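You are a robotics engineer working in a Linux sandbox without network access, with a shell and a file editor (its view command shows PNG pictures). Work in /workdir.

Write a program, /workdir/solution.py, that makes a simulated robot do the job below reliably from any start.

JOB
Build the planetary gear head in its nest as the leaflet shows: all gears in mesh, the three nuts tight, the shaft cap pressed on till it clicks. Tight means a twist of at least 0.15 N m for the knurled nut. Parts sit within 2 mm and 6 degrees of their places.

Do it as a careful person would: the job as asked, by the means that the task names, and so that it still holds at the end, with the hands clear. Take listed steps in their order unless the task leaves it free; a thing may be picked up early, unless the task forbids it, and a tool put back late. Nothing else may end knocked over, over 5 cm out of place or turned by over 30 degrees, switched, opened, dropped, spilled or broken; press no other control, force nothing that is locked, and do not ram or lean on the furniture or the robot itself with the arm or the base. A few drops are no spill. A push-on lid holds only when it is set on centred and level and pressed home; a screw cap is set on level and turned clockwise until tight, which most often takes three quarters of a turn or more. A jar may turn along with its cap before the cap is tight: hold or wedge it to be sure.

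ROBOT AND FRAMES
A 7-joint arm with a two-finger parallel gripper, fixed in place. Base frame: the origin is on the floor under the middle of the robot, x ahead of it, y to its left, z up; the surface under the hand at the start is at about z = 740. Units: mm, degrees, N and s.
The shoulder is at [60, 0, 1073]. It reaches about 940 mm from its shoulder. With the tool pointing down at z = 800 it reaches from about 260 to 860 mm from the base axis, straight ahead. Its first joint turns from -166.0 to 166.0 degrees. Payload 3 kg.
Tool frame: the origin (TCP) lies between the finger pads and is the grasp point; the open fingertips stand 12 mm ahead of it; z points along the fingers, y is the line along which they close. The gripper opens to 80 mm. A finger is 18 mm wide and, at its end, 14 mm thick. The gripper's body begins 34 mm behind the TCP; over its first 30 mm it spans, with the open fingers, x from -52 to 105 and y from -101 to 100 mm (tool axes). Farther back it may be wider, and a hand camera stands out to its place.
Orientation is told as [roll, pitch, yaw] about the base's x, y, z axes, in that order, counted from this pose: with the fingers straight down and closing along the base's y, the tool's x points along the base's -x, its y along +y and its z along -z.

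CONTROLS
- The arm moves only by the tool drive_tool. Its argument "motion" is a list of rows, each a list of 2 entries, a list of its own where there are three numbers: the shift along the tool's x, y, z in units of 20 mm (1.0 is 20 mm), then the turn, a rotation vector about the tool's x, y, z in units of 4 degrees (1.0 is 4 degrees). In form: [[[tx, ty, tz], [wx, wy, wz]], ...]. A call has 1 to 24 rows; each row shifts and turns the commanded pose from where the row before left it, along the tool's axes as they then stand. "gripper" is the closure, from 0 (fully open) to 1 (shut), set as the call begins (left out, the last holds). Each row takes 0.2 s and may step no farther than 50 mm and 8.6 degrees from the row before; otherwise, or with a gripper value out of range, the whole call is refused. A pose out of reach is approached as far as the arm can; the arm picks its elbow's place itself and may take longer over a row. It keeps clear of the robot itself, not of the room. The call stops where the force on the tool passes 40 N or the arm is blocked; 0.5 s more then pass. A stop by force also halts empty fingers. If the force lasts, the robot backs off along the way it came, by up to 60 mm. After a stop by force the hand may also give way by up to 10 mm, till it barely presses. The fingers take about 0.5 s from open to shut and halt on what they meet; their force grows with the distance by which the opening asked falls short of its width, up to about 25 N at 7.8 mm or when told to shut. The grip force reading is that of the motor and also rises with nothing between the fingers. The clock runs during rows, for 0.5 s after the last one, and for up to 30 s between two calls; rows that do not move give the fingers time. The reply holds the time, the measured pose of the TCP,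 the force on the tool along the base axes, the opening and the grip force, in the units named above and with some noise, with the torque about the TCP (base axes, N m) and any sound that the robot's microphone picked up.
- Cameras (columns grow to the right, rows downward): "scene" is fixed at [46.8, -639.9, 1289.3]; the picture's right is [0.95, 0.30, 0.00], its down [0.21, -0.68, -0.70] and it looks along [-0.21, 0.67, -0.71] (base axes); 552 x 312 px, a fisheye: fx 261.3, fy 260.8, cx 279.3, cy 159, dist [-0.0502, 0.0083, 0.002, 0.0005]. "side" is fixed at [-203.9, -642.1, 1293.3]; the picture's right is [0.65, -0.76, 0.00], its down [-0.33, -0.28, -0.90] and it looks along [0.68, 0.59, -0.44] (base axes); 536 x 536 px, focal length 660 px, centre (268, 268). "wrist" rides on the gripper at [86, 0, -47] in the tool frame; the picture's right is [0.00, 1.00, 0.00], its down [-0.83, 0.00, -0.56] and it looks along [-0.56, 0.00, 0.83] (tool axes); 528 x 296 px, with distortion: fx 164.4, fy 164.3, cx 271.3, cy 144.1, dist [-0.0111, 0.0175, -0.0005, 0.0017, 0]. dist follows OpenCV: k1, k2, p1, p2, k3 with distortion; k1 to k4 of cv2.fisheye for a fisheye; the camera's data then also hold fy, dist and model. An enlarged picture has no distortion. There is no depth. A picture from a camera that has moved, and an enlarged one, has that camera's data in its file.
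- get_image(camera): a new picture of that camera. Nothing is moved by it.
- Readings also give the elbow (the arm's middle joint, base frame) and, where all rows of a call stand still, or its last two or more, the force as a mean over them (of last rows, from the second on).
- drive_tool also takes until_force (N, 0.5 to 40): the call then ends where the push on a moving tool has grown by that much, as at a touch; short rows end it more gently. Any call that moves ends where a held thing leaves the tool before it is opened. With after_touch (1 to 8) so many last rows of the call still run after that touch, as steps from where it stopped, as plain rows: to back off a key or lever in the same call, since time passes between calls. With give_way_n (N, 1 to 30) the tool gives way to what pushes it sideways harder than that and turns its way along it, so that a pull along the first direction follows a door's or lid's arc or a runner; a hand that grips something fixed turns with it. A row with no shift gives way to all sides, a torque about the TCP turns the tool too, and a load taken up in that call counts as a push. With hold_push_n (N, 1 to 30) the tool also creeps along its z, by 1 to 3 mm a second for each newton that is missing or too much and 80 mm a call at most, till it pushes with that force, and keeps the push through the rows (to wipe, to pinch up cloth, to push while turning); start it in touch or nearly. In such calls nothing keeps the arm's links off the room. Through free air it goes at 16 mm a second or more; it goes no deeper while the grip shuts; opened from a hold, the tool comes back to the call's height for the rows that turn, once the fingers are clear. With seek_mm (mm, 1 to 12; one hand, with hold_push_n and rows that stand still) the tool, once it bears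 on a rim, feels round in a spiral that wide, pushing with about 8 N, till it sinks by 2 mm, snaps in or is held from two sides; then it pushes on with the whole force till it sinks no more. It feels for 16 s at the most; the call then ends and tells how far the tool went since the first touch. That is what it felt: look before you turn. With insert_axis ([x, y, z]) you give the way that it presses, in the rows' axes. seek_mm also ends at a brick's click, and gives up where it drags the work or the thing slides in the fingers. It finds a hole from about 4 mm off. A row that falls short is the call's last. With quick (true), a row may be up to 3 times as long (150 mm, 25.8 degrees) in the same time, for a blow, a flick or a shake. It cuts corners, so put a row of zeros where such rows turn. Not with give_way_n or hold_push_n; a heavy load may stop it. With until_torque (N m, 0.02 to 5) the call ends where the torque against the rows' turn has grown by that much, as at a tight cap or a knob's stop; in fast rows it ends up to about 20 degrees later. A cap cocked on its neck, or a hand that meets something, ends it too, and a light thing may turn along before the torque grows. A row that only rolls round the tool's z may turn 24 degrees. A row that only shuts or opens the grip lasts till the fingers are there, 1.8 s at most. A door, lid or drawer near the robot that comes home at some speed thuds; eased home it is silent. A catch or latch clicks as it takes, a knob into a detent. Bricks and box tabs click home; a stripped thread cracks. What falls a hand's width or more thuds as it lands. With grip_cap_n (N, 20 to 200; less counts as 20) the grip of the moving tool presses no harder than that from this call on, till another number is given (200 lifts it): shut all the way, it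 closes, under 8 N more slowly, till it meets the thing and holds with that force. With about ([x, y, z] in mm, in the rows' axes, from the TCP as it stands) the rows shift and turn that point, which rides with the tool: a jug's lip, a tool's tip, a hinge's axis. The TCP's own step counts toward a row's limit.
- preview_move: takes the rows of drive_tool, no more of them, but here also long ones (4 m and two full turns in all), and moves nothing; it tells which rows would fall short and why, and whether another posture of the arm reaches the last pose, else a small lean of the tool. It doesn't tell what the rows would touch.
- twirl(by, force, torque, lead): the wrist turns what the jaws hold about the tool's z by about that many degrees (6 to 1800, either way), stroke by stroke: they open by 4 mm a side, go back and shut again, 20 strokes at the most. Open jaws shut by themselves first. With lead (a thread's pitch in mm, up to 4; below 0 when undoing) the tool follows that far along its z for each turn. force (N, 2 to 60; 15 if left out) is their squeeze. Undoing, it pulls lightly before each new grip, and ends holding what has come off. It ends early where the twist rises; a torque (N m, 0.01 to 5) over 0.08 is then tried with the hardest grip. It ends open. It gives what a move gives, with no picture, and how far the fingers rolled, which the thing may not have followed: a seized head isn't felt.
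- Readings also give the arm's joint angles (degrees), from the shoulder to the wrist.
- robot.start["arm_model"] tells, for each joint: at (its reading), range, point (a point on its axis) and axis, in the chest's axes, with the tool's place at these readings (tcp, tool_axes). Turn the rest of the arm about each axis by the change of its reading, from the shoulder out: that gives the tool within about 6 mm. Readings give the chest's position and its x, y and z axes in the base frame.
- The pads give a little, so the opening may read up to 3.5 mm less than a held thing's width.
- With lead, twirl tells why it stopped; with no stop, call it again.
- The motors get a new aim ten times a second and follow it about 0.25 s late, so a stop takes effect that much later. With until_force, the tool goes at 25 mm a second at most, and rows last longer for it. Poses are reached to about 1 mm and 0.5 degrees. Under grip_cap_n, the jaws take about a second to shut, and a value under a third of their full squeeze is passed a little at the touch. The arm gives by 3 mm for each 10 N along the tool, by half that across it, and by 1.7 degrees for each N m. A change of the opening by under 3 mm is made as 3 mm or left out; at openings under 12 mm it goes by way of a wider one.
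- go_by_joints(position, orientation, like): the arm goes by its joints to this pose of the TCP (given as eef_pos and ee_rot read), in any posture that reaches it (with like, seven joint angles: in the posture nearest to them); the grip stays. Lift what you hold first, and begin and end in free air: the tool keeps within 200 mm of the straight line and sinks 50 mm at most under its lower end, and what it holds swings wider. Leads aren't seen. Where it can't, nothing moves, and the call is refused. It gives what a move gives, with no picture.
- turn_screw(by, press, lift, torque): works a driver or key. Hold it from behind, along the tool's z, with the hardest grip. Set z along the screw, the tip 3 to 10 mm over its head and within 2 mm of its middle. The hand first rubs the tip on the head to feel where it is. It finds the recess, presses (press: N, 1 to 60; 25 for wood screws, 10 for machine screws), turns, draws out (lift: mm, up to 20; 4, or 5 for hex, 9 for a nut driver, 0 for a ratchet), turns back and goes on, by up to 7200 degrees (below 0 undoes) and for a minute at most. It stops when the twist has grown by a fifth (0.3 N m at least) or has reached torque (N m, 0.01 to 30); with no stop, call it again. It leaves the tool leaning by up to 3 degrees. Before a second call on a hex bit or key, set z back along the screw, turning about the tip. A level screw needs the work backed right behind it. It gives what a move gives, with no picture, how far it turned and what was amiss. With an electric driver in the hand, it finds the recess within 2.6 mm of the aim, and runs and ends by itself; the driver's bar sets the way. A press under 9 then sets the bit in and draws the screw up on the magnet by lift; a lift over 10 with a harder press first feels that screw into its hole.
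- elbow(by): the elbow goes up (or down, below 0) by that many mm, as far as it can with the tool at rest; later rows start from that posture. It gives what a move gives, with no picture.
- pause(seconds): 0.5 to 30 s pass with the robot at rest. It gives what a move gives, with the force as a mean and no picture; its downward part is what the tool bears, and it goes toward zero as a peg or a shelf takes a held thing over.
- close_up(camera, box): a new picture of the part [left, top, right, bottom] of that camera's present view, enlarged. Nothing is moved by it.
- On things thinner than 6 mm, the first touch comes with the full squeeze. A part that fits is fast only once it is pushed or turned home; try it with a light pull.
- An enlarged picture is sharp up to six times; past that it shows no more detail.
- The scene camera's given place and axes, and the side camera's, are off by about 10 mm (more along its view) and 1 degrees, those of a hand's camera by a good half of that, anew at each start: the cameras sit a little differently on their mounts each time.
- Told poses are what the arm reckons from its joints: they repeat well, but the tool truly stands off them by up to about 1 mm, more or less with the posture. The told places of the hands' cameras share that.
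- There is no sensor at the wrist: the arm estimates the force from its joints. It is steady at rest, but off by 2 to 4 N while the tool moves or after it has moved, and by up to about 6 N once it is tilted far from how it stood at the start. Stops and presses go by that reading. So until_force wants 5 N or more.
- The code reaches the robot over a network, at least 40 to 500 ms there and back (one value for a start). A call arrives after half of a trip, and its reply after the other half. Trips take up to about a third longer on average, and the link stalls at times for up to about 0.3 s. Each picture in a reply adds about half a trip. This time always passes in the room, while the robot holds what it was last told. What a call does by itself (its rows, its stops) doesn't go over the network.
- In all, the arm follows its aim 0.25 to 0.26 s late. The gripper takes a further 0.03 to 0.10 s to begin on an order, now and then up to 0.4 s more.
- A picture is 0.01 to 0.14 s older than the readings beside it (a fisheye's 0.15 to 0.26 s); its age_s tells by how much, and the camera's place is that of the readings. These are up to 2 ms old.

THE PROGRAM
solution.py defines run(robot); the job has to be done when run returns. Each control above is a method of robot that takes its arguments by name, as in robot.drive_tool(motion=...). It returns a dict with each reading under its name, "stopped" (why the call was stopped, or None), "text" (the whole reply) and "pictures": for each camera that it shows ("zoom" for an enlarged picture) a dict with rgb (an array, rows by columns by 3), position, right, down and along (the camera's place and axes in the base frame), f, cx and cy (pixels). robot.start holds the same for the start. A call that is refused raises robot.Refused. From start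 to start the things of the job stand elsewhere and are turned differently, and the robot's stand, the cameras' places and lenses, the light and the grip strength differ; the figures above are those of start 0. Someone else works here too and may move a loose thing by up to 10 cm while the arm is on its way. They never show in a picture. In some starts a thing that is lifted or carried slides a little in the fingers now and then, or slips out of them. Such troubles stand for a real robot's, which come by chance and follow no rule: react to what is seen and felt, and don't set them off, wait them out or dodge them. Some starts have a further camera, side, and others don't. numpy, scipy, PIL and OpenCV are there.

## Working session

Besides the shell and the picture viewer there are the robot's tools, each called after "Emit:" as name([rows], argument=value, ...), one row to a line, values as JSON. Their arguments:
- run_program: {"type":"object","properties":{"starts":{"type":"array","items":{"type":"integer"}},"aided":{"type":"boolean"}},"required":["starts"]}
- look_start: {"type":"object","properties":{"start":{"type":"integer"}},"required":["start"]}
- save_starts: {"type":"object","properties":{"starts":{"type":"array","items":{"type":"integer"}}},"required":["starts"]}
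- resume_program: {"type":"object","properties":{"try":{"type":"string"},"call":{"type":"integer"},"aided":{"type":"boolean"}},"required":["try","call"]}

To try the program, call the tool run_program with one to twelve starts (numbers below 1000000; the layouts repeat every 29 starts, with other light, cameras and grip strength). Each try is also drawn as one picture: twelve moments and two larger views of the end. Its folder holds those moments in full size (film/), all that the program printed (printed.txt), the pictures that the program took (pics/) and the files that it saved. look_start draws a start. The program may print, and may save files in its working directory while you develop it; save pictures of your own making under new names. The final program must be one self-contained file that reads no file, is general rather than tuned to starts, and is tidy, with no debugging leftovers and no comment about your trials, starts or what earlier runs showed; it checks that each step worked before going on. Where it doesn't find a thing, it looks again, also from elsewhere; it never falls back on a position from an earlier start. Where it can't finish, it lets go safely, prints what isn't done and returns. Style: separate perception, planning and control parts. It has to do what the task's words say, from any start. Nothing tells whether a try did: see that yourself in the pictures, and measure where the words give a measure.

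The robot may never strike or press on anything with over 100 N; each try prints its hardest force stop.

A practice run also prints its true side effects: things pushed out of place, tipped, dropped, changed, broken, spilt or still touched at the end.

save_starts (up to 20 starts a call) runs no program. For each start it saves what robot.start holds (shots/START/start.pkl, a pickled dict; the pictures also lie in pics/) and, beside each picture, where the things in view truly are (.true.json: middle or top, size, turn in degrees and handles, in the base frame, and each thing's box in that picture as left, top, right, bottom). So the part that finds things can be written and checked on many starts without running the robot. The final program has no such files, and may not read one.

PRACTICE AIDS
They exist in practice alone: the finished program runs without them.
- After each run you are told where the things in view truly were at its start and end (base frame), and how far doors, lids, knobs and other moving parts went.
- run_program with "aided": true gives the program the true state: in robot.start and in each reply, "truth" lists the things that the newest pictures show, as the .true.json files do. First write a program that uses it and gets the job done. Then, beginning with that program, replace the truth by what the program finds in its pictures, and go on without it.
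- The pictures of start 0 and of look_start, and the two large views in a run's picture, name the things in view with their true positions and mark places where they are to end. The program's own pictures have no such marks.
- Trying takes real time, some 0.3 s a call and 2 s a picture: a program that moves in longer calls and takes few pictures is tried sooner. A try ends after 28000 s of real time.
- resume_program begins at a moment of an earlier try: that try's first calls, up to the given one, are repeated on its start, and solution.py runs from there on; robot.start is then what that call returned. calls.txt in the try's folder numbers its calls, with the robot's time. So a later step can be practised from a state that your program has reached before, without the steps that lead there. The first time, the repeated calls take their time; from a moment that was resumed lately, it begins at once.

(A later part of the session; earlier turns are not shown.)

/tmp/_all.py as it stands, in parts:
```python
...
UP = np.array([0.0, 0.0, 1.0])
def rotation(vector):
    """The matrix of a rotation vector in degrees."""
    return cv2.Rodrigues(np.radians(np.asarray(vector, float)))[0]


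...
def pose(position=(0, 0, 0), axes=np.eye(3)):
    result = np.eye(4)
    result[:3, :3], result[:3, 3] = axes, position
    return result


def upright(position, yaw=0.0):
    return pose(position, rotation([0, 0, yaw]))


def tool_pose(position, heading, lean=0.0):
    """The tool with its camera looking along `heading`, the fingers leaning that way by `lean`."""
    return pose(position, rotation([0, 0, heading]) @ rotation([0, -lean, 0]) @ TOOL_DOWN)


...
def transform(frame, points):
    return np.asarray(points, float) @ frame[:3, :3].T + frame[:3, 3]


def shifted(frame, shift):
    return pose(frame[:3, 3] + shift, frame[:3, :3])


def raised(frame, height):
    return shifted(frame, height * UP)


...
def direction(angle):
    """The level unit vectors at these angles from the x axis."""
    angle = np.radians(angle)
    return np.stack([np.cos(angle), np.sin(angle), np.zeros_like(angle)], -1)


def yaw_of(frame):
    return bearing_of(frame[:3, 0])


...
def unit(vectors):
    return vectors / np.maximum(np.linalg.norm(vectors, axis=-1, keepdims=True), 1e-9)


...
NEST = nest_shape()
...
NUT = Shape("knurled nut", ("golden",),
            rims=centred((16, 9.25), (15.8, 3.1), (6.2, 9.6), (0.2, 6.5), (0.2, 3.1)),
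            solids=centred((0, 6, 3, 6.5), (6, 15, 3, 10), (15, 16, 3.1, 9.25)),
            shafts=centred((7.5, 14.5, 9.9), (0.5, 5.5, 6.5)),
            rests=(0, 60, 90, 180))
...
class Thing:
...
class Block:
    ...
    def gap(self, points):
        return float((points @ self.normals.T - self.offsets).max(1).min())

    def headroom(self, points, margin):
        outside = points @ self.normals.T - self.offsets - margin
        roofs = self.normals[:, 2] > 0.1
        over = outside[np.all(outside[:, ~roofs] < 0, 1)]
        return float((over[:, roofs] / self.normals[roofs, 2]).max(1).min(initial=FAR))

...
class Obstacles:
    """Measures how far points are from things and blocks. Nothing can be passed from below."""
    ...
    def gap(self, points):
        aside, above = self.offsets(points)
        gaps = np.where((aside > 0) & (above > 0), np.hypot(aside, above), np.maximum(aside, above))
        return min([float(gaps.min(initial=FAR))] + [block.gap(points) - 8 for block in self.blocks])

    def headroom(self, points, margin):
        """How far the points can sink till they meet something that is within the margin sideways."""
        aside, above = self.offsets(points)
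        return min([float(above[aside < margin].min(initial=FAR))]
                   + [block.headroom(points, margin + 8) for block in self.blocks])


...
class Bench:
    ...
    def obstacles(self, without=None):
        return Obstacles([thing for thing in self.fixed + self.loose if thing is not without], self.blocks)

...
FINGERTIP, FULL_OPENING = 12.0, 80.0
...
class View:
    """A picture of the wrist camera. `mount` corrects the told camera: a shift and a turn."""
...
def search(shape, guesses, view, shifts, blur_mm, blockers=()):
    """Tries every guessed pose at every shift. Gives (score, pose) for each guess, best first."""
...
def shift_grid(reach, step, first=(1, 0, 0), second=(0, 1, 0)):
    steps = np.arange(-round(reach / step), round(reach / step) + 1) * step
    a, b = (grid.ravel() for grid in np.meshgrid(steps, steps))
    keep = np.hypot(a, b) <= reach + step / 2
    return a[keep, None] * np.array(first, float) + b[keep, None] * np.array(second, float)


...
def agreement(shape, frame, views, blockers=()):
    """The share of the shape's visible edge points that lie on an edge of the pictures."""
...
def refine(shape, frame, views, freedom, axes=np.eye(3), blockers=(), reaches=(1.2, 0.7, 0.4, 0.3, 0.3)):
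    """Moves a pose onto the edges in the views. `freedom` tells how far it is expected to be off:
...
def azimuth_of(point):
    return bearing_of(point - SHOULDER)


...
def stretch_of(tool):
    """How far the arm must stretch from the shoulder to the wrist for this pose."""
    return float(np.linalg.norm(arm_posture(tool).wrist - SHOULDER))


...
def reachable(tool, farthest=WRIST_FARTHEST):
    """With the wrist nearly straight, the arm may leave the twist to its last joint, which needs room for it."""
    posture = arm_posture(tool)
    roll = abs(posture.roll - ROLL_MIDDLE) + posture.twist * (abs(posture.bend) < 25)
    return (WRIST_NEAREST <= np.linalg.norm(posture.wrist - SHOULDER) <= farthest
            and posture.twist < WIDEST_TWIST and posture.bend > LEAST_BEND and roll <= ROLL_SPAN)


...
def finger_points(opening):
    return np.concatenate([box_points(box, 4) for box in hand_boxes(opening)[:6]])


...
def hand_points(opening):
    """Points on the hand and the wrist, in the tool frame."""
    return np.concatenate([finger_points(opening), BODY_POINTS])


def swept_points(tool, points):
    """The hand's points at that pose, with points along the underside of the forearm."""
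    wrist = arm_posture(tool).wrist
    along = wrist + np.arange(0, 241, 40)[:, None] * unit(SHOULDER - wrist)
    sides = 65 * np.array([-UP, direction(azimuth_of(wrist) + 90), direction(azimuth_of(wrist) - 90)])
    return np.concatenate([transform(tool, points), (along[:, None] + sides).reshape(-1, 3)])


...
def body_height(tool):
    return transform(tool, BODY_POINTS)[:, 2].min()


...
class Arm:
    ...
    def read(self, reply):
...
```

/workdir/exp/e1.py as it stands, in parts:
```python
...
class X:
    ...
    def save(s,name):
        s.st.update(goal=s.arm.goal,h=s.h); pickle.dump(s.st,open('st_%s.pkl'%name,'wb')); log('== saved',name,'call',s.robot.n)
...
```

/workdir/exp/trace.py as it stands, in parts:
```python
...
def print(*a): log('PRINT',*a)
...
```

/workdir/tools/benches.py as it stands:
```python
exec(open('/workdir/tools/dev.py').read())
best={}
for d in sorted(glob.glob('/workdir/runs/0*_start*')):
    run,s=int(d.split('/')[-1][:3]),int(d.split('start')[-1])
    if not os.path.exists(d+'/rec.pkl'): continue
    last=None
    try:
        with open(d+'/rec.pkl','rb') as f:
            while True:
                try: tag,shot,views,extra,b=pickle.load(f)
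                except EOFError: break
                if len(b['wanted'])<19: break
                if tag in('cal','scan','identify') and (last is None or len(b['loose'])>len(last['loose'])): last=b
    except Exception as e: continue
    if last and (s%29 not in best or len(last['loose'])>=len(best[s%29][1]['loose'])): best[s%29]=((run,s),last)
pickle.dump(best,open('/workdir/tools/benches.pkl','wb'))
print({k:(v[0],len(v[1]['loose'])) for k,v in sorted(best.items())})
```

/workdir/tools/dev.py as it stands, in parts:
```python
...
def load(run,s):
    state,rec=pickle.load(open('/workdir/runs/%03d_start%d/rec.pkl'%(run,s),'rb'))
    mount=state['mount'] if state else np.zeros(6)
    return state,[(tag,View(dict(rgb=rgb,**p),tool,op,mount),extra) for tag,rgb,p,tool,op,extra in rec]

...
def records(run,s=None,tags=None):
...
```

```bash
cd /workdir; python3 - <<'E'
import json,glob
import numpy as np
for s in range(29):
  seen={}
  for f in glob.glob('/workdir/shots/%d/pics/*.true.json'%s):
    for t in json.load(open(f))['things']:
      p=t.get('centre')
      if p: seen[(t['name'],round(p[0]),round(p[1]))]=p
  far=[(k,round(float(np.hypot(p[0]-60,p[1])))) for k,p in seen.items() if np.hypot(p[0]-60,p[1])>800 and p[2]<830]
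  print(s,len(seen),far)
E
python3 tools/benches.py
```

```text
0 16 []
1 16 [(('tall ring gear', 239, 827), 846), (('steel planet gear', 107, 812), 813)]
2 16 []
3 16 [(('gear head bearing', 90, 809), 810), (('steel planet gear', 392, 766), 835)]
4 16 [(('tall ring gear', 163, 818), 824)]
5 16 [(('steel planet gear', 885, -283), 872)]
6 16 []
7 16 []
8 16 [(('steel planet gear', 246, 814), 835), (('input flange', 821, 408), 863)]
9 16 [(('steel planet gear', 332, 794), 839)]
10 16 []
11 16 [(('output flange', 248, 849), 870), (('knurled nut', 763, 395), 806)]
12 16 [(('knurled nut', 791, -415), 841)]
13 16 []
14 16 []
15 16 []
16 16 []
17 16 [(('steel planet gear', 816, 443), 876)]
18 16 [(('steel planet gear', 319, 816), 856), (('input flange', 877, 164), 833)]
19 16 []
20 16 [(('steel planet gear', 689, 525), 819), (('input flange', 888, -213), 855)]
21 16 [(('output carrier', 777, 406), 824), (('nylon planet gear', 857, -194), 820), (('nylon planet gear', 808, -417), 856)]
22 16 [(('tall ring gear', 136, 836), 839)]
23 16 [(('gear head bearing', 761, 396), 805), (('nylon planet gear', 769, -416), 822)]
24 16 [(('gear head bearing', 89, 810), 811), (('nylon planet gear', 783, 367), 811)]
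25 16 [(('nylon planet gear', 843, 202), 809)]
26 16 []
27 16 []
28 16 [(('steel planet gear', 353, 806), 858), (('nylon planet gear', 811, 302), 809)]
{0: ((31, 0), 20), 1: ((38, 88), 19), 2: ((38, 89), 19), 3: ((37, 3), 19), 4: ((37, 62), 19), 5: ((38, 92), 19), 6: ((36, 64), 19), 7: ((37, 7), 20), 8: ((38, 95), 19), 9: ((36, 67), 19), 11: ((37, 69), 19), 12: ((38, 99), 19), 13: ((38, 100), 19), 14: ((36, 72), 19), 15: ((38, 102), 19), 17: ((38, 104), 19), 19: ((36, 77), 19), 20: ((38, 107), 19), 21: ((37, 21), 19), 23: ((38, 110), 19), 28: ((38, 115), 19)}
```

```bash
cd /workdir; grep -n 'identify' runs/038_start102/out.txt | head -24 | grep nut; python3 - <<'E'
from PIL import Image
ims=[Image.open('/workdir/shots/%d/pics/000_%s.png'%a).convert('RGB') for a in [(15,'side'),(15,'scene')]]
a=ims[0].resize((1072,1072),Image.BICUBIC).crop((200,200,1072,800)); b=ims[1].crop((250,40,450,180)).resize((800,560),Image.BICUBIC)
W=Image.new('RGB',(1680,600)); W.paste(a,(0,0)); W.paste(b,(875,0)); W.save('/workdir/view/a.png')
E
```

```text
49:  identify scan [428.4  359.16] -> knurled nut [440.35 354.52 740.00] yaw 0.0 tilt 0.0
50:  identify scan [804.62 468.5 ] -> knurled nut [802.02 459.63 740.00] yaw 0.0 tilt 0.0
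51:  identify scan [747.09 184.3 ] -> knurled nut [745.83 185.99 740.00] yaw -0.0 tilt 0.0
```

View /workdir/view/a.png

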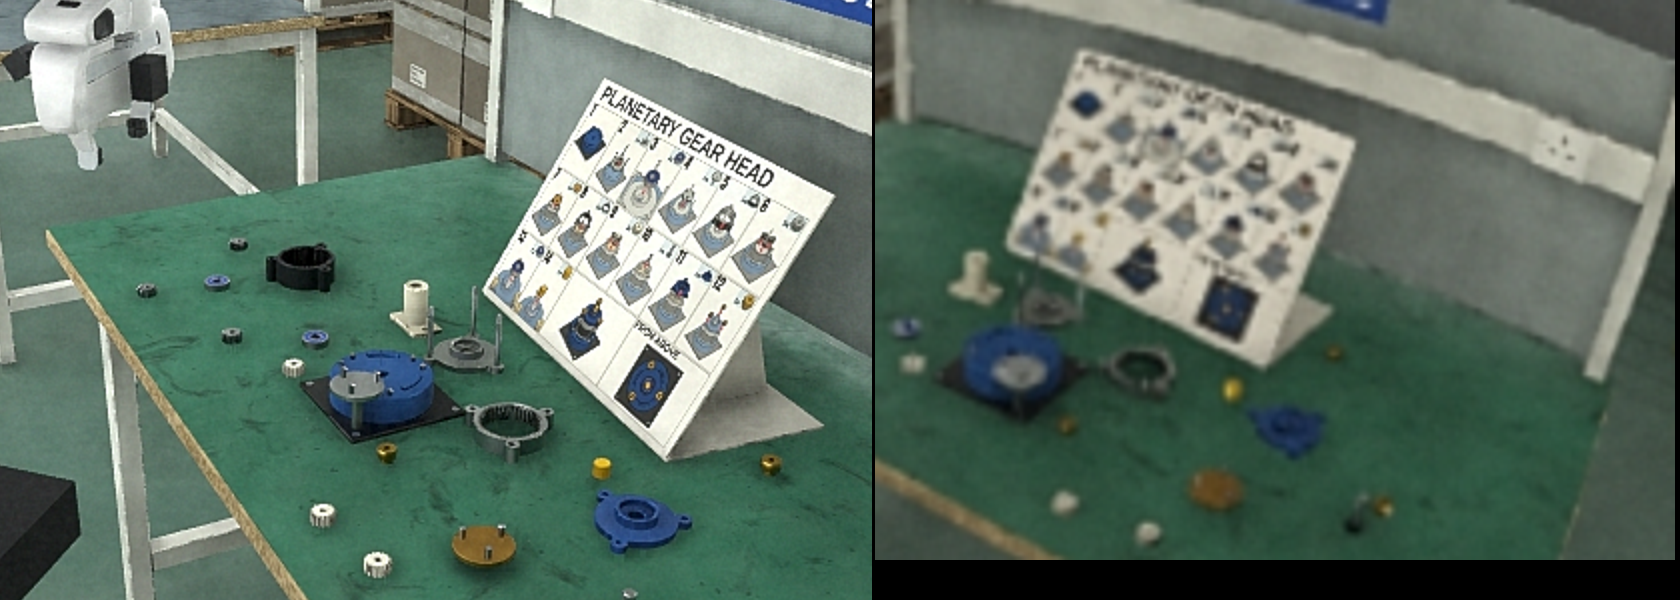

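```bash
cd /workdir; cat > /tmp/b.py <<'E'
exec(open('/workdir/tools/dev.py').read())
last=None
for r in records(38,102,['identify']): last=r
b=last.bench; nut=Thing(NUT,upright([801.6,459.8,740.2]))
ob=b.obstacles(); az=azimuth_of(nut.position); res=[]
for heading,lean,ldir,opening in product(range(0,360,15),range(0,50,4),range(-45,46,15),(0,20,40,80)):
    if lean==0 and ldir: continue
    R=rotation(-lean*direction(az+ldir+90))@tool_pose([0,0,0],az+heading)[:3,:3]
    t=pose([0,0,0],R)
    for side in (-1,1):
        c=np.array([[x,side*(opening/2+y),FINGERTIP] for x in(-7,7) for y in (2,12)])
        w=transform(t,c); tip=w[np.argmin(w[:,2])]
        tool=shifted(t,nut.position+16*UP-3*direction(az)-tip)
        if transform(tool,hand_points(opening))[:,2].min()<b.table+3: continue
        s=stretch_of(tool)
        if s>722 or not reachable(tool,722): continue
        g=ob.gap(swept_points(tool,hand_points(opening)))
        res.append((round(g,1),round(s,1),heading,lean,ldir,opening,side,round(body_height(tool)-b.table)))
res.sort(key=lambda r:-min(r[0],8)+max(0,r[1]-710)); print(len(res)); [print(r) for r in res[:25]]
E
python3 /tmp/b.py
```

```text
1722
(-7.2, 712.0, 75, 40, 30, 0, 1, 3)
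(-1.9, 718.7, 90, 36, 45, 0, -1, 3)
(-6.7, 714.7, 75, 48, 15, 80, 1, 10)
(-10.2, 711.7, 105, 28, 15, 0, -1, 8)
(-13.3, 704.9, 210, 48, 45, 20, 1, 23)
(-12.9, 710.5, 90, 32, 30, 0, -1, 4)
(-5.2, 718.2, 105, 48, 30, 80, 1, 9)
(-13.8, 707.2, 75, 36, 30, 0, -1, 3)
(-2.3, 721.9, 105, 32, 45, 0, -1, 4)
(-7.9, 716.4, 75, 36, 30, 0, 1, 9)
(-6.5, 718.0, 75, 40, 30, 20, 1, 8)
(-11.9, 712.7, 105, 48, 15, 80, 1, 10)
(-8.3, 716.5, 225, 48, 45, 0, -1, 27)
(-15.3, 708.3, 225, 48, 45, 0, 1, 27)
(-10.5, 714.9, 90, 36, 30, 0, 1, 4)
(-11.1, 714.4, 105, 32, 15, 0, 1, 7)
(-11.5, 714.4, 105, 36, 15, 20, 1, 6)
(-11.7, 714.3, 105, 40, 15, 40, 1, 6)
(-6.3, 719.7, 75, 44, 30, 40, 1, 7)
(-16.1, 706.8, 225, 48, 30, 0, -1, 21)
(-13.6, 712.6, 90, 48, 15, 80, 1, 9)
(-6.7, 720.3, 75, 44, 15, 80, 1, 15)
(-8.6, 718.4, 120, 48, 30, 80, 1, 10)
(-12.6, 714.7, 75, 40, 15, 40, 1, 8)
(-17.5, 709.9, 225, 44, 30, 0, -1, 25)
```

```bash
cd /workdir; cat > /tmp/b.py <<'E'
exec(open('/workdir/tools/dev.py').read())
last=None
for r in records(38,102,['identify']): last=r
b=last.bench; nut=Thing(NUT,upright([801.6,459.8,740.2]))
ob=b.obstacles(); az=azimuth_of(nut.position); res=[]; it=Obstacles([nut])
for heading,lr,lt,opening in product((60,75,90,105,120,240,255,270,285,300),range(0,30,2),range(-30,31,6),(0,40,80)):
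    R=rotation(-lr*direction(az+90)+lt*direction(az))@tool_pose([0,0,0],az+heading)[:3,:3]
    t=pose([0,0,0],R)
    side=np.sign(R[:,1]@direction(az))
    tip=transform(t,[0,side*(opening/2+11),FINGERTIP])
    tool=shifted(t,nut.position+26*UP-3*direction(az)-tip)
    tool=raised(tool,-it.headroom(transform(tool,finger_points(opening)),0))
    low=transform(tool,hand_points(opening))[:,2].min()-b.table
    if low<2: continue
    s=stretch_of(tool)
    if s>720 or not reachable(tool,722): continue
    g=ob.gap(swept_points(tool,hand_points(opening)))
    res.append((round(g,1),round(s,1),heading,lr,lt,opening,side,round(low,1),round(body_height(tool)-b.table)))
res.sort(key=lambda r:-min(r[0],8)+max(0,r[1]-710)); print(len(res)); [print(r) for r in res[:25]]
E
python3 /tmp/b.py
```

```text
569
(1.2, 715.2, 90, 24, 24, 0, np.float64(-1.0), np.float64(4.4), 4)
(-1.8, 712.9, 105, 24, 18, 0, np.float64(-1.0), np.float64(2.8), 3)
(-4.9, 708.4, 90, 26, 18, 0, np.float64(-1.0), np.float64(4.2), 4)
(1.7, 718.8, 90, 22, 24, 0, np.float64(-1.0), np.float64(5.7), 6)
(-5.4, 712.0, 90, 24, 18, 0, np.float64(-1.0), np.float64(6.5), 8)
(-3.8, 714.0, 120, 24, 18, 0, np.float64(-1.0), np.float64(2.4), 2)
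(-8.1, 707.6, 75, 12, 24, 80, np.float64(-1.0), np.float64(5.5), 6)
(-1.4, 716.8, 105, 22, 18, 0, np.float64(-1.0), np.float64(6.1), 7)
(-8.7, 704.9, 75, 28, 18, 0, np.float64(-1.0), np.float64(4.0), 4)
(-3.5, 715.4, 75, 16, 24, 40, np.float64(-1.0), np.float64(2.9), 3)
(-6.5, 712.7, 75, 10, 24, 80, np.float64(-1.0), np.float64(8.9), 10)
(-9.6, 708.1, 75, 26, 18, 0, np.float64(-1.0), np.float64(6.1), 6)
(-9.7, 702.9, 75, 14, 24, 80, np.float64(-1.0), np.float64(2.2), 3)
(-9.7, 710.2, 105, 24, 12, 0, np.float64(-1.0), np.float64(6.6), 8)
(-10.1, 706.4, 105, 26, 12, 0, np.float64(-1.0), np.float64(4.2), 4)
(-10.7, 704.8, 75, 12, 18, 80, np.float64(-1.0), np.float64(2.7), 15)
(-4.9, 715.9, 90, 22, 18, 0, np.float64(-1.0), np.float64(7.1), 12)
(-3.4, 717.9, 120, 22, 18, 0, np.float64(-1.0), np.float64(5.6), 6)
(-11.3, 705.8, 90, 26, 12, 0, np.float64(-1.0), np.float64(6.1), 6)
(-11.6, 710.0, 75, 10, 18, 80, np.float64(-1.0), np.float64(6.1), 19)
(-11.7, 702.4, 90, 28, 12, 0, np.float64(-1.0), np.float64(2.2), 2)
(-11.8, 709.5, 90, 24, 12, 0, np.float64(-1.0), np.float64(6.8), 10)
(-10.1, 711.8, 75, 24, 18, 0, np.float64(-1.0), np.float64(8.0), 8)
(-10.0, 712.2, 60, 24, 18, 0, np.float64(-1.0), np.float64(4.1), 4)
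(-10.3, 712.6, 75, 16, 18, 40, np.float64(-1.0), np.float64(3.5), 13)
```

```bash
cd /workdir; cat tools/bp.py; python3 tools/bp.py 29 bearing | cut -c1-220; python3 tools/bp.py 29 cap | cut -c1-220
```

```text
import glob,re,sys
for f in sorted(glob.glob('/workdir/runs/0[2-9]*_start*/out.txt')):
    if int(f.split('/')[-2][:3])<int(sys.argv[1]): continue
    t=open(f).read()
    for k,m in enumerate(re.finditer(r'==== STEP %s.*?(?===== STEP|\Z)'%sys.argv[2],t,re.S)):
        L=m[0].split('\n'); out=[]
        i0=[i for i,l in enumerate(L) if l.startswith('> insert')]
        if not i0: continue
        L=L[i0[0]:]
        for i,l in enumerate(L):
            if re.search(r'until=|hold_=',l):
                F=re.search(r'F\[([^\]]*)\]',l)[1]; n=L[i+1].split()
                load=re.search(r'load \[([^\]]*)\]',L[i+1])
                out.append('%s%s:%s%s%s%s'%('f' if 'until' in l else 'P',(re.search(r'hold_=(\d+)',l) or [0,''])[1],n[1] if n and n[0]=='tips' else '?','(%s)'%','.join('%.1f'%float(x) for x in load[1].split()) if load else '',' LIM'+re.search(r'limit at (\d+)',l)[1]+' '+re.search(r'row \d+',l)[0] if 'limit at' in l else '',' H' if 'heard' in l else ''))
        print(f.split('/')[-2][:12],k,' '.join(out[:7]))
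029_start0 0 f:-29.3 f:24.1(-0.8,-0.8,20.2) P8:24.0(-0.9,-1.1,20.1) f:24.0(-0.7,-1.1,20.1) P8:23.8(-0.9,-0.8,19.9) f:23.7(-1.1,-0.8,19.8) P8:21.4(-0.5,-1.2,17.5)
029_start13 0 f:18.9(0.1,-0.2,16.2) f:26.1 P15:24.2 P28:21.0 P3:21.2 LIM40 row 3
029_start17 0 f:19.8(-0.2,-0.7,16.8) f:26.4 P15:24.0 P28:20.5 P3:20.6
029_start2 0 f:20.2(0.2,0.2,16.6) f:26.3 P15:24.4 P28:21.1 P3:21.0
029_start21 0 f:18.0(-0.1,0.0,16.1) f:25.9 P15:23.6 P28:20.6 P3:20.8
030_start17 0 f:19.6(0.4,0.3,16.2) f:26.1 P15:24.4 P28:20.8 P3:20.9
030_start21 0 f:18.1(0.1,-0.0,15.7) f:25.5 P15:23.8 P28:20.9 P3:21.0
030_start4 0 f:19.8(0.1,-0.1,16.6) f:26.2 P15:22.8 P28:21.0 P3:21.1
030_start4 1 f:92.8(0.5,0.3,88.9) P8:91.7(1.2,0.6,87.8) f:90.6(1.0,0.7,86.7) P8:89.4(0.4,0.1,85.5) f:89.6(1.3,0.4,85.7) P8:87.8(1.1,0.3,83.9) f:87.3(0.5,0.7,83.4)
030_start7 0 f:19.1(0.4,-0.1,16.1) f:25.4 P15:22.9 P28:21.3 LIM46 row 3 P3:20.8
031_start17 0 f:19.9(0.0,-0.0,16.7) f:26.3 P15:24.2 P28:20.8 P3:20.9
031_start21 0 f:19.0(0.4,-0.1,15.9) f:26.0 P15:24.1 P28:21.0 P3:21.1
036_start64 0 f:19.9(0.5,-0.1,16.8) P13:18.1(0.8,0.0,15.0) f:24.5 P28:20.9 LIM40 row 3 P3:20.9
036_start64 1 f:93.7(0.7,0.3,90.0) P8:90.8(0.8,-0.0,87.1) P13:89.2(1.7,0.1,85.5) f:96.3 P28:85.1 P28:84.4 P28:84.0
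036_start67 0 f:19.2(0.4,0.4,16.2) P13:17.8(0.3,0.6,14.8) f:24.3 P28:20.6 P3:20.8
036_start67 1 f:92.0(0.4,0.4,89.7) P13:88.6(1.1,0.6,86.3) f:95.6 P28:78.3 P3:78.6
036_start72 0 f:23.1(-0.1,-0.0,16.4) P13:21.0(0.7,0.1,14.3) f:24.4 P28:20.6 P3:20.7
036_start72 1 f:96.1(1.1,0.4,89.6) P13:92.5(2.3,0.4,86.0) f:96.3 P28:85.6 P28:85.6 P28:85.6 P28:85.5
036_start77 0 f:19.1(0.6,0.1,16.5) P13:17.8(0.8,0.2,15.2) f:25.2 P28:20.9 P3:20.8
036_start77 1 f:92.9(0.4,0.2,89.5) P13:89.6(0.7,0.5,86.2) f:96.5 P28:78.9 P3:78.9
037_start0 0 f:18.9(0.0,0.0,16.0) P13:18.1(0.1,0.1,15.2) f:26.2 P28:21.3 P3:21.1
037_start0 1 f:-31.5 f:92.4(0.4,0.2,90.3) P8:89.0(1.3,-0.4,86.9) P13:87.6(1.1,-0.5,85.5) f:96.3 P28:79.1 P3:79.2
037_start21 0 f:18.6(0.1,0.3,15.9) P13:18.1(0.3,0.2,15.4) f:25.9 P28:21.0 P3:21.0
037_start3 0 f:19.2(0.2,0.1,15.8) P13:18.1(0.5,0.1,14.7) f:24.7 P28:21.6 LIM42 row 12 P3:20.9
037_start3 1 f:92.8(0.5,0.1,89.7) P13:89.4(0.5,0.1,86.3) f:96.1 P28:78.8 P3:78.7
037_start60 0 f:20.6(-0.2,-0.1,16.4) P13:18.6(0.5,0.0,14.4) f:24.7 P28:21.1 P3:21.3 LIM40 row 3
037_start62 0 f:19.2(-0.1,0.1,16.4) P13:17.9(0.4,0.1,15.1) f:24.6 P28:20.7 P3:20.9
037_start63 0 f:19.6(0.4,-0.1,15.9) P13:18.2(0.3,0.4,14.5) f:24.8 P28:21.0 P3:20.9
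037_start69 0 f:19.7(0.6,-0.1,15.9) P13:19.7(0.6,0.0,15.9) f:26.4 P28:20.8 P3:20.8
037_start69 1 f:92.0(0.1,-0.3,88.6) P13:89.2(0.6,0.1,85.8) f:96.2 P28:78.6 P3:79.0
037_start7 0 f:18.6(0.3,0.1,15.8) P13:18.1(0.4,0.1,15.3) LIM40 row 3 f:25.1 P28:21.0 P3:20.9
037_start7 1 f:93.1(0.6,0.4,89.7) P13:89.3(0.8,0.2,85.9) f:96.5 P28:84.5 P28:79.1 P3:79.2
038_start100 0 f:19.5(-0.3,-0.3,16.8) P13:17.7(-0.1,0.2,15.0) f:24.6 P28:20.8 LIM40 row 4 P3:20.8
038_start102 0 f:19.0(0.7,0.1,15.7) P13:18.5(0.7,0.2,15.2) f:25.4 P28:21.0 P3:21.0
038_start104 0 f:19.5(0.5,-0.1,16.8) P13:18.0(0.6,0.1,15.3) f:25.3 P28:21.1 P3:20.9
038_start107 0 f:20.5(0.4,0.6,16.1) P13:20.2(0.5,0.7,15.8) f:25.7 P28:20.7 P3:21.0
038_start110 0 f:19.2(0.3,0.1,15.9) P13:18.2(0.5,-0.1,14.9) f:25.0 P28:20.7 P3:21.0 LIM40 row 5
038_start115 0 f:18.7(0.1,-0.1,16.4) P13:17.9(0.6,0.2,15.6) f:25.6 P28:21.0 P3:20.6
038_start88 0 f:18.3(0.4,0.3,15.8) P13:18.2(0.4,0.3,15.7) f:26.1 P28:21.2 P3:21.3
038_start89 0 f:18.7(0.8,0.4,15.7) P13:30.0(-11.2,6.5,26.9) LIM943 row 6 f:30.0 P28:28.9 P28:28.7 P28:28.8 P28:28.7
038_start92 0 f:18.7(0.6,0.1,16.4) P13:18.0(1.1,0.3,15.8) f:26.0 P28:20.7 P3:20.7
038_start95 0 f:18.7(0.6,0.0,15.7) P13:17.9(0.5,0.1,14.9) f:24.6 P28:20.9 P3:20.9
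038_start99 0 f:19.8(0.3,-0.3,16.1) P13:19.8(0.4,-0.3,16.1) f:26.5 P28:20.9 P3:21.1
```

```bash
cd /workdir; cat > tools/nestfit.py <<'E'
exec(open('/workdir/tools/dev.py').read())
import re
from PIL import Image
def pic(f):
    d=json.load(open(f[:-4]+'.json')); return d,np.array(Image.open(f).convert('RGB'))
for d in sorted(glob.glob('/workdir/runs/03[0-9]_start*')):
    t=open(d+'/out.txt').read() if os.path.exists(d+'/out.txt') else ''
    m=re.search(r'cal \[.*?\] \[(\S+) (\S+) (\S+)\] yaw (\S+)',t)
    zs=sorted(glob.glob(d+'/pics/*_zoom.png'))
    if not m or not zs: continue
    j,rgb=pic(zs[0])
    if d==sorted(glob.glob('/workdir/runs/03[0-9]_start*'))[0] or 1==0: print(j)
    P=dict(rgb=rgb,position=j['position'],right=j['right'],down=j['down'],along=j['along'],f=j.get('f') or j['focal_px'],cx=j['cx'],cy=j['cy'])
    v=View(P,pose([0,0,3000]),80,np.zeros(6)); spot=np.array([float(m[1]),float(m[2]),740.])
    found=search(NEST,[upright(spot,y) for y in range(0,360,5)],v,shift_grid(26,1.5),1.3)[:10]
    out=[]
    for s,n in found:
        n=refine(NEST,n,[v],[5,5,8,1,1,3],reaches=(3,2,1.5,1,0.7)); out.append('%d:%.2f/%.2f'%(yaw_of(n),s,agreement(NEST,n,[v])))
    print(d[-12:],m[4],'az %d'%azimuth_of(spot),' '.join(out),flush=True)
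E
cat runs/038_start91/pics/006_zoom.json; python3 tools/nestfit.py
```

```text
{"position": [356.8, 103.2, 1127.8], "right": [-0.3239, 0.946, 0.0009], "down": [0.7839, 0.2678, 0.5601], "along": [0.5297, 0.1822, -0.8284], "f": 502.2, "cx": -112.1, "cy": 295.1, "age_s": 0.115}{'position': [373.9, 0.0, 1125.8], 'right': [-0.0077, 1.0, -0.0013], 'down': [0.8255, 0.0072, 0.5644], 'along': [0.5643, 0.0033, -0.8256], 'f': 437.9, 'cx': 209.3, 'cy': 330.5, 'age_s': 0.046}
/030_start17 0.1 az 7 0:0.49/0.85 -119:0.42/0.60 120:0.42/0.61 -89:0.42/0.72 90:0.41/0.68 -179:0.39/0.69 148:0.35/0.51 28:0.35/0.51 -27:0.34/0.53 -27:0.34/0.55
/030_start21 0.0 az 0 0:0.55/0.92 120:0.48/0.77 -119:0.46/0.74 90:0.38/0.65 -89:0.36/0.62 -179:0.34/0.60 -27:0.31/0.64 -110:0.30/0.44 -147:0.30/0.65 129:0.29/0.41
s/030_start4 44.9 az 49 44:0.43/0.83 134:0.36/0.63 -45:0.36/0.69 -135:0.34/0.66 164:0.30/0.58 -75:0.28/0.57 17:0.24/0.45 139:0.24/0.40 -102:0.23/0.45 72:0.23/0.54
s/030_start7 0.2 az 0 0:0.49/0.93 119:0.40/0.70 -120:0.39/0.71 89:0.36/0.63 -90:0.35/0.63 179:0.33/0.62 -147:0.27/0.49 94:0.26/0.45 -95:0.26/0.45 -147:0.26/0.52
s/031_start0 -0.2 az 13 0:0.66/0.92 90:0.53/0.73 -90:0.53/0.74 120:0.50/0.68 -119:0.50/0.66 179:0.48/0.71 -147:0.37/0.58 27:0.37/0.58 27:0.36/0.58 -27:0.36/0.57
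s/031_start1 45.1 az 56 44:0.62/0.94 135:0.50/0.73 -44:0.49/0.73 -75:0.47/0.68 164:0.47/0.68 -134:0.45/0.75 72:0.34/0.58 -167:0.34/0.58 17:0.34/0.58 -102:0.34/0.57
/031_start17 0.0 az 7 0:0.52/0.88 -119:0.44/0.63 120:0.44/0.63 -89:0.43/0.69 90:0.42/0.71 -179:0.40/0.71 148:0.35/0.53 28:0.35/0.53 -27:0.34/0.54 -27:0.34/0.54
/031_start21 0.1 az 0 0:0.52/0.92 120:0.45/0.77 -119:0.43/0.73 90:0.37/0.57 -89:0.35/0.61 -179:0.32/0.58 -25:0.30/0.53 -147:0.29/0.51 -109:0.29/0.43 -27:0.28/0.48
s/031_start3 45.0 az 50 45:0.50/0.92 135:0.39/0.74 165:0.39/0.67 -44:0.37/0.73 -74:0.37/0.63 -134:0.35/0.74 -102:0.28/0.56 72:0.26/0.53 17:0.26/0.55 140:0.24/0.55
s/031_start5 -44.9 az -37 -44:0.60/0.89 -134:0.48/0.68 45:0.47/0.67 135:0.43/0.68 75:0.43/0.62 -164:0.42/0.61 -17:0.31/0.52 102:0.30/0.50 167:0.28/0.52 102:0.28/0.49
s/031_start6 45.0 az 50 44:0.55/0.94 -45:0.44/0.76 134:0.44/0.75 165:0.42/0.69 -74:0.42/0.68 -135:0.41/0.75 72:0.32/0.57 72:0.32/0.58 -102:0.31/0.57 -167:0.31/0.57
s/031_start9 44.9 az 55 44:0.52/0.90 134:0.40/0.69 164:0.40/0.64 -75:0.40/0.64 -45:0.39/0.68 -135:0.36/0.67 72:0.28/0.55 -102:0.27/0.52 17:0.27/0.53 -49:0.27/0.51
/036_start64 44.9 az 50 44:0.49/0.93 134:0.41/0.73 -45:0.40/0.73 -135:0.37/0.72 164:0.36/0.62 -75:0.36/0.64 16:0.27/0.51 -103:0.27/0.52 71:0.27/0.53 -50:0.27/0.50
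/036_start67 45.0 az 55 44:0.30/0.88 -75:0.26/0.64 164:0.26/0.64 134:0.24/0.65 -45:0.24/0.66 -135:0.23/0.67 17:0.21/0.50 150:0.21/0.28 72:0.20/0.53 -119:0.20/0.30
/036_start72 44.8 az 61 45:0.49/0.96 -74:0.39/0.71 165:0.39/0.71 -44:0.39/0.72 135:0.38/0.74 -134:0.35/0.73 -166:0.29/0.58 72:0.29/0.59 17:0.29/0.60 -48:0.29/0.54
/036_start77 44.9 az 44 45:0.29/0.95 -74:0.26/0.67 135:0.24/0.51 165:0.23/0.66 -44:0.23/0.43 -134:0.21/0.48 -69:0.20/0.38 114:0.19/0.37 18:0.19/0.39 -105:0.19/0.34
s/037_start0 0.0 az 13 0:0.66/0.93 90:0.53/0.73 -89:0.53/0.74 120:0.50/0.69 -119:0.50/0.67 179:0.48/0.71 -147:0.37/0.58 27:0.36/0.58 27:0.36/0.57 -27:0.36/0.57
/037_start21 0.1 az 0 0:0.51/0.92 120:0.44/0.77 -119:0.42/0.73 90:0.37/0.55 -89:0.34/0.61 -179:0.31/0.57 -147:0.29/0.53 -25:0.29/0.53 -27:0.28/0.48 -108:0.28/0.43
s/037_start3 44.9 az 50 45:0.52/0.93 135:0.40/0.73 165:0.40/0.67 -44:0.39/0.73 -74:0.38/0.63 -134:0.36/0.71 -102:0.28/0.56 72:0.26/0.56 17:0.26/0.54 140:0.25/0.56
/037_start60 0.1 az 0 0:0.63/0.95 -89:0.53/0.73 90:0.50/0.74 120:0.48/0.70 -179:0.48/0.73 -119:0.48/0.70 28:0.39/0.57 -26:0.38/0.60 148:0.38/0.56 -147:0.37/0.59
/037_start62 44.9 az 49 44:0.44/0.83 -45:0.33/0.58 164:0.32/0.61 134:0.31/0.53 -75:0.31/0.58 -135:0.30/0.51 139:0.25/0.45 -49:0.24/0.44 -40:0.24/0.48 20:0.23/0.37
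/037_start63 -45.1 az -37 -45:0.64/0.84 44:0.49/0.63 -135:0.48/0.63 -165:0.45/0.60 134:0.45/0.62 74:0.44/0.59 -72:0.30/0.44 102:0.30/0.48 -17:0.29/0.50 167:0.29/0.49
/037_start69 45.1 az 54 44:0.49/0.93 134:0.40/0.67 -45:0.38/0.67 -135:0.36/0.69 -75:0.35/0.65 164:0.34/0.64 17:0.26/0.52 72:0.26/0.50 -167:0.26/0.51 -102:0.25/0.50
s/037_start7 0.1 az 0 0:0.50/0.93 119:0.39/0.69 -120:0.38/0.71 89:0.36/0.63 -90:0.36/0.64 179:0.33/0.62 -147:0.27/0.38 94:0.27/0.45 -147:0.26/0.54 -94:0.26/0.46
038_start100 0.1 az 7 0:0.41/0.94 -119:0.35/0.69 120:0.34/0.70 -89:0.31/0.73 90:0.31/0.72 -179:0.28/0.72 149:0.26/0.41 -95:0.26/0.48 25:0.25/0.40 -26:0.25/0.39
038_start102 45.0 az 54 44:0.25/0.73 -75:0.23/0.52 135:0.22/0.46 164:0.21/0.51 -70:0.20/0.29 -134:0.20/0.40 -44:0.20/0.43 49:0.20/0.35 40:0.19/0.35 -29:0.18/0.32
038_start104 -0.0 az 7 0:0.65/0.87 -89:0.54/0.66 90:0.53/0.67 120:0.50/0.61 -179:0.50/0.68 -119:0.50/0.61 28:0.39/0.50 147:0.39/0.51 -26:0.38/0.52 -147:0.38/0.54
038_start107 0.1 az 11 0:0.57/0.93 -89:0.44/0.71 90:0.44/0.71 -119:0.41/0.66 119:0.40/0.66 -179:0.40/0.72 26:0.29/0.49 -94:0.28/0.51 -27:0.28/0.55 95:0.28/0.56
038_start110 0.1 az 0 0:0.50/0.86 89:0.40/0.67 -90:0.39/0.69 -120:0.37/0.61 119:0.37/0.61 179:0.37/0.66 -27:0.27/0.50 -147:0.27/0.50 -95:0.26/0.45 147:0.26/0.49
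038_start115 45.0 az 50 45:0.48/0.93 -74:0.39/0.68 -44:0.39/0.72 165:0.38/0.67 135:0.36/0.72 -134:0.34/0.71 -166:0.30/0.55 73:0.30/0.55 17:0.28/0.56 -102:0.28/0.55
/038_start88 45.1 az 56 45:0.53/0.93 -44:0.43/0.71 -74:0.43/0.67 165:0.42/0.67 135:0.42/0.69 -134:0.39/0.70 -166:0.33/0.56 73:0.32/0.56 -102:0.31/0.56 17:0.31/0.57
/038_start89 0.2 az 0 0:0.58/0.91 -89:0.50/0.73 90:0.46/0.75 120:0.45/0.67 -179:0.44/0.75 -119:0.44/0.65 -26:0.39/0.60 28:0.37/0.58 148:0.37/0.59 -146:0.36/0.58
/038_start91 -104.0 az 49 55:0.18/0.28 -105:0.18/0.32 145:0.18/0.31 -64:0.18/0.25 25:0.18/0.30 -35:0.17/0.26 31:0.17/0.24 74:0.17/0.31 165:0.17/0.31 -116:0.17/0.28
/038_start92 -45.0 az -37 -45:0.53/0.94 -165:0.43/0.75 74:0.40/0.73 44:0.37/0.64 -135:0.36/0.62 134:0.33/0.62 100:0.28/0.42 -19:0.28/0.43 -140:0.28/0.43 58:0.27/0.38
/038_start95 44.9 az 56 44:0.56/0.91 134:0.45/0.75 -45:0.44/0.74 164:0.43/0.68 -75:0.43/0.66 -135:0.41/0.76 -102:0.33/0.60 17:0.32/0.60 72:0.32/0.56 -167:0.32/0.57
/038_start99 0.0 az 0 0:0.61/0.91 -89:0.50/0.69 90:0.48/0.70 120:0.48/0.66 -119:0.46/0.68 -179:0.45/0.70 27:0.36/0.55 -27:0.35/0.58 147:0.35/0.56 96:0.35/0.53
```

```bash
cd /workdir; grep -h ' cal ' runs/037_start62/out.txt | cut -c1-120; grep -h -m1 ' cal ' runs/03[6-8]*/out.txt | cut -c1-60; cat > /tmp/c.py <<'E'
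exec(open('/workdir/tools/dev.py').read())
from PIL import Image
for d,spot in (('038_start91',[395,392,740.]),('038_start102',[396.5,466.8,740.]),('036_start77',None),('036_start67',None)):
    import re
    d='/workdir/runs/'+d
    if spot is None:
        m=re.search(r'cal \[.*?\] \[(\S+) (\S+) (\S+)\] yaw (\S+)',open(d+'/out.txt').read()); spot=[float(m[1]),float(m[2]),740.]
    f=sorted(glob.glob(d+'/pics/*_zoom.png'))[0]; j=json.load(open(f[:-4]+'.json')); v=View(dict(rgb=np.array(Image.open(f).convert('RGB')),**j),pose([0,0,3000]),80,np.zeros(6))
    spot=np.array(spot)
    for h in (-24,-16,-8,0,8,16,24):
        s=spot+unit(v.eye-spot)*h
        found=search(NEST,[upright(s,y) for y in range(0,360,5)],v,shift_grid(26,1.5),1.3)[:3]
        print(h,['%d:%.2f/%.2f %s'%(yaw_of(n),sc,agreement(NEST,refine(NEST,n,[v],[5,5,8,1,1,3],reaches=(3,2,1.5,1,0.7)),[v]),(n[:3,3]-s).round()[:2]) for sc,n in found])
    print()
E
python3 /tmp/c.py
```

```text
  cal [-2.29  0.39  6.78  0.29  0.3   0.07] [395.65 395.33 740.00] yaw 44.9 tilt 0.0 ['0.85', '0.84', '0.85', '0.80', '0
  cal [-2.28  0.6   6.53  0.3   0.3   0.07] [395.65 395.33 740.30] yaw 44.9 tilt 0.0 ['0.85', '0.84', '0.86', '0.81', '0
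  cal [ 1.44  7.59 -2.75  0.54  0.26 -0.73] [361.37 359.77 7
  cal [  0.56  -0.07 -16.28  -0.19   0.17  -0.35] [360.60 43
  cal [ 5.25 -0.72  7.72 -0.13 -0.71  0.34] [291.01 431.63 7
  cal [  5.36   5.73 -12.34   0.11   0.15   0.56] [395.95 32
  cal [ 2.67 -2.09 -2.43 -0.27  0.02  0.05] [461.13 99.12 74
  cal [ 6.71 -3.66 -5.9  -0.13 -0.11  0.33] [560.22 0.41 740
  cal [ 2.16  2.11 -1.57 -0.9   0.19  0.33] [361.35 360.72 7
  cal [-3.92  2.31  2.13  0.04 -0.29  0.36] [460.24 0.59 740
  cal [-2.29  0.39  6.78  0.29  0.3   0.07] [395.65 395.33 7
  cal [ 0.18 -4.39 -2.62  0.23 -0.1  -0.17] [431.02 -289.56 
  cal [-0.82  8.3  -1.85  0.4   0.01 -0.59] [395.69 466.59 7
  cal [-4.05  0.95 12.7   0.5   0.51  0.15] [510.55 0.07 740
  cal [-1.47  1.22 14.95  0.3  -0.14 -0.17] [459.47 50.68 74
  cal [ -2.45   4.26 -12.61   0.44   0.41  -0.11] [396.52 46
  cal [ 1.66  4.35 -2.11 -0.21 -0.23  0.29] [459.87 49.41 74
  cal [-4.67  1.98  3.06 -0.22  0.34  0.2 ] [560.14 99.78 74
  cal [ 1.44 -1.38  5.35  0.03  0.15 -0.12] [510.66 0.24 740
  cal [-0.02 -7.09  6.7  -0.47 -0.06  0.58] [360.61 361.45 7
  cal [ 2.19  3.06 -8.38  0.09 -0.    0.37] [326.00 396.70 7
  cal [ 1.02  0.2  -0.2  -0.15 -0.24  0.64] [460.21 0.28 740
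  cal [ -4.34 -12.42   7.65  -1.88   0.49   1.57] [395.00 39
  cal [ 2.23 -7.08  0.86 -0.24  0.22 -0.3 ] [431.02 -289.07 
  cal [-3.78 -5.6   4.91 -0.55  0.73  0.2 ] [325.38 396.41 7
  cal [-2.76  5.34  7.88  0.16  0.34  0.72] [460.16 0.75 740
-24 ['-30:0.17/0.26 [-24.  -9.]', '59:0.16/0.22 [-24.  -9.]', '-120:0.16/0.25 [-24.  -9.]']
-16 ['-40:0.16/0.26 [-3. -8.]', '-160:0.16/0.26 [-3. -8.]', '175:0.16/0.25 [-3. -8.]']
-8 ['145:0.17/0.30 [-3. -6.]', '65:0.17/0.28 [-3. -6.]', '25:0.17/0.30 [-3. -6.]']
0 ['55:0.18/0.27 [-3. -6.]', '-105:0.18/0.32 [-2. -6.]', '145:0.18/0.31 [-3. -6.]']
8 ['45:0.28/0.83 [ 0. 14.]', '-45:0.24/0.61 [ 0. 12.]', '135:0.22/0.58 [ 0. 12.]']
16 ['45:0.43/0.83 [ 0. 14.]', '-45:0.35/0.61 [ 0. 14.]', '135:0.31/0.58 [ 0. 14.]']
24 ['45:0.42/0.83 [ 0. 12.]', '-45:0.34/0.61 [ 0. 12.]', '135:0.31/0.59 [ 0. 12.]']

-24 ['45:0.50/0.74 [  8. -14.]', '135:0.44/0.56 [  8. -15.]', '-45:0.40/0.56 [  8. -15.]']
-16 ['45:0.49/0.74 [  8. -15.]', '135:0.41/0.55 [  8. -14.]', '-45:0.39/0.58 [  8. -14.]']
-8 ['45:0.39/0.74 [  8. -15.]', '135:0.33/0.45 [  8. -14.]', '-45:0.32/0.57 [  8. -14.]']
0 ['45:0.25/0.73 [  8. -15.]', '-75:0.23/0.52 [  8. -16.]', '135:0.22/0.46 [  6. -14.]']
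8 ['-75:0.19/0.35 [  9. -16.]', '40:0.18/0.32 [  9. -20.]', '135:0.18/0.32 [  4. -15.]']
16 ['-75:0.17/0.29 [ 10. -16.]', '40:0.17/0.27 [ 10. -20.]', '45:0.17/0.36 [ 10. -16.]']
24 ['40:0.17/0.30 [ 10. -21.]', '-75:0.15/0.26 [ 12. -16.]', '160:0.15/0.26 [ 10. -21.]']

-24 ['45:0.60/0.95 [  2. -18.]', '-45:0.47/0.71 [  2. -18.]', '135:0.46/0.73 [  2. -18.]']
-16 ['45:0.64/0.95 [  2. -18.]', '-45:0.50/0.71 [  2. -18.]', '135:0.48/0.74 [  2. -18.]']
-8 ['45:0.47/0.95 [  2. -18.]', '-75:0.37/0.67 [  2. -18.]', '-45:0.37/0.72 [  2. -16.]']
0 ['45:0.29/0.95 [  2. -18.]', '-75:0.26/0.67 [  2. -18.]', '135:0.24/0.51 [  2. -15.]']
8 ['45:0.21/0.36 [  0. -20.]', '-45:0.20/0.36 [  2. -21.]', '135:0.19/0.34 [  3. -21.]']
16 ['-45:0.19/0.35 [  0. -22.]', '40:0.19/0.31 [  3. -24.]', '-135:0.18/0.27 [  2. -22.]']
24 ['40:0.18/0.26 [  3. -24.]', '-45:0.17/0.29 [  0. -22.]', '-135:0.17/0.28 [  2. -22.]']

-24 ['45:0.44/0.88 [ 3. -2.]', '165:0.36/0.65 [ 3. -2.]', '-75:0.36/0.65 [ 3. -2.]']
-16 ['45:0.49/0.88 [ 3. -2.]', '135:0.40/0.65 [ 3. -2.]', '-45:0.38/0.67 [ 3. -2.]']
-8 ['45:0.42/0.88 [ 2. -3.]', '135:0.34/0.65 [ 3. -2.]', '165:0.34/0.64 [ 2. -3.]']
0 ['45:0.30/0.88 [ 2. -3.]', '-75:0.26/0.64 [ 2. -3.]', '165:0.26/0.64 [ 2. -3.]']
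8 ['45:0.21/0.44 [ 0. -3.]', '-45:0.21/0.33 [-2. -3.]', '135:0.21/0.37 [-2. -3.]']
16 ['-114:0.19/0.16 [ 0. -4.]', '155:0.18/0.17 [ 0. -4.]', '-75:0.18/0.21 [-2. -6.]']
24 ['-149:0.17/0.17 [ 0. -6.]', '29:0.17/0.17 [ 0. -6.]', '-114:0.17/0.19 [ 0. -4.]']
```

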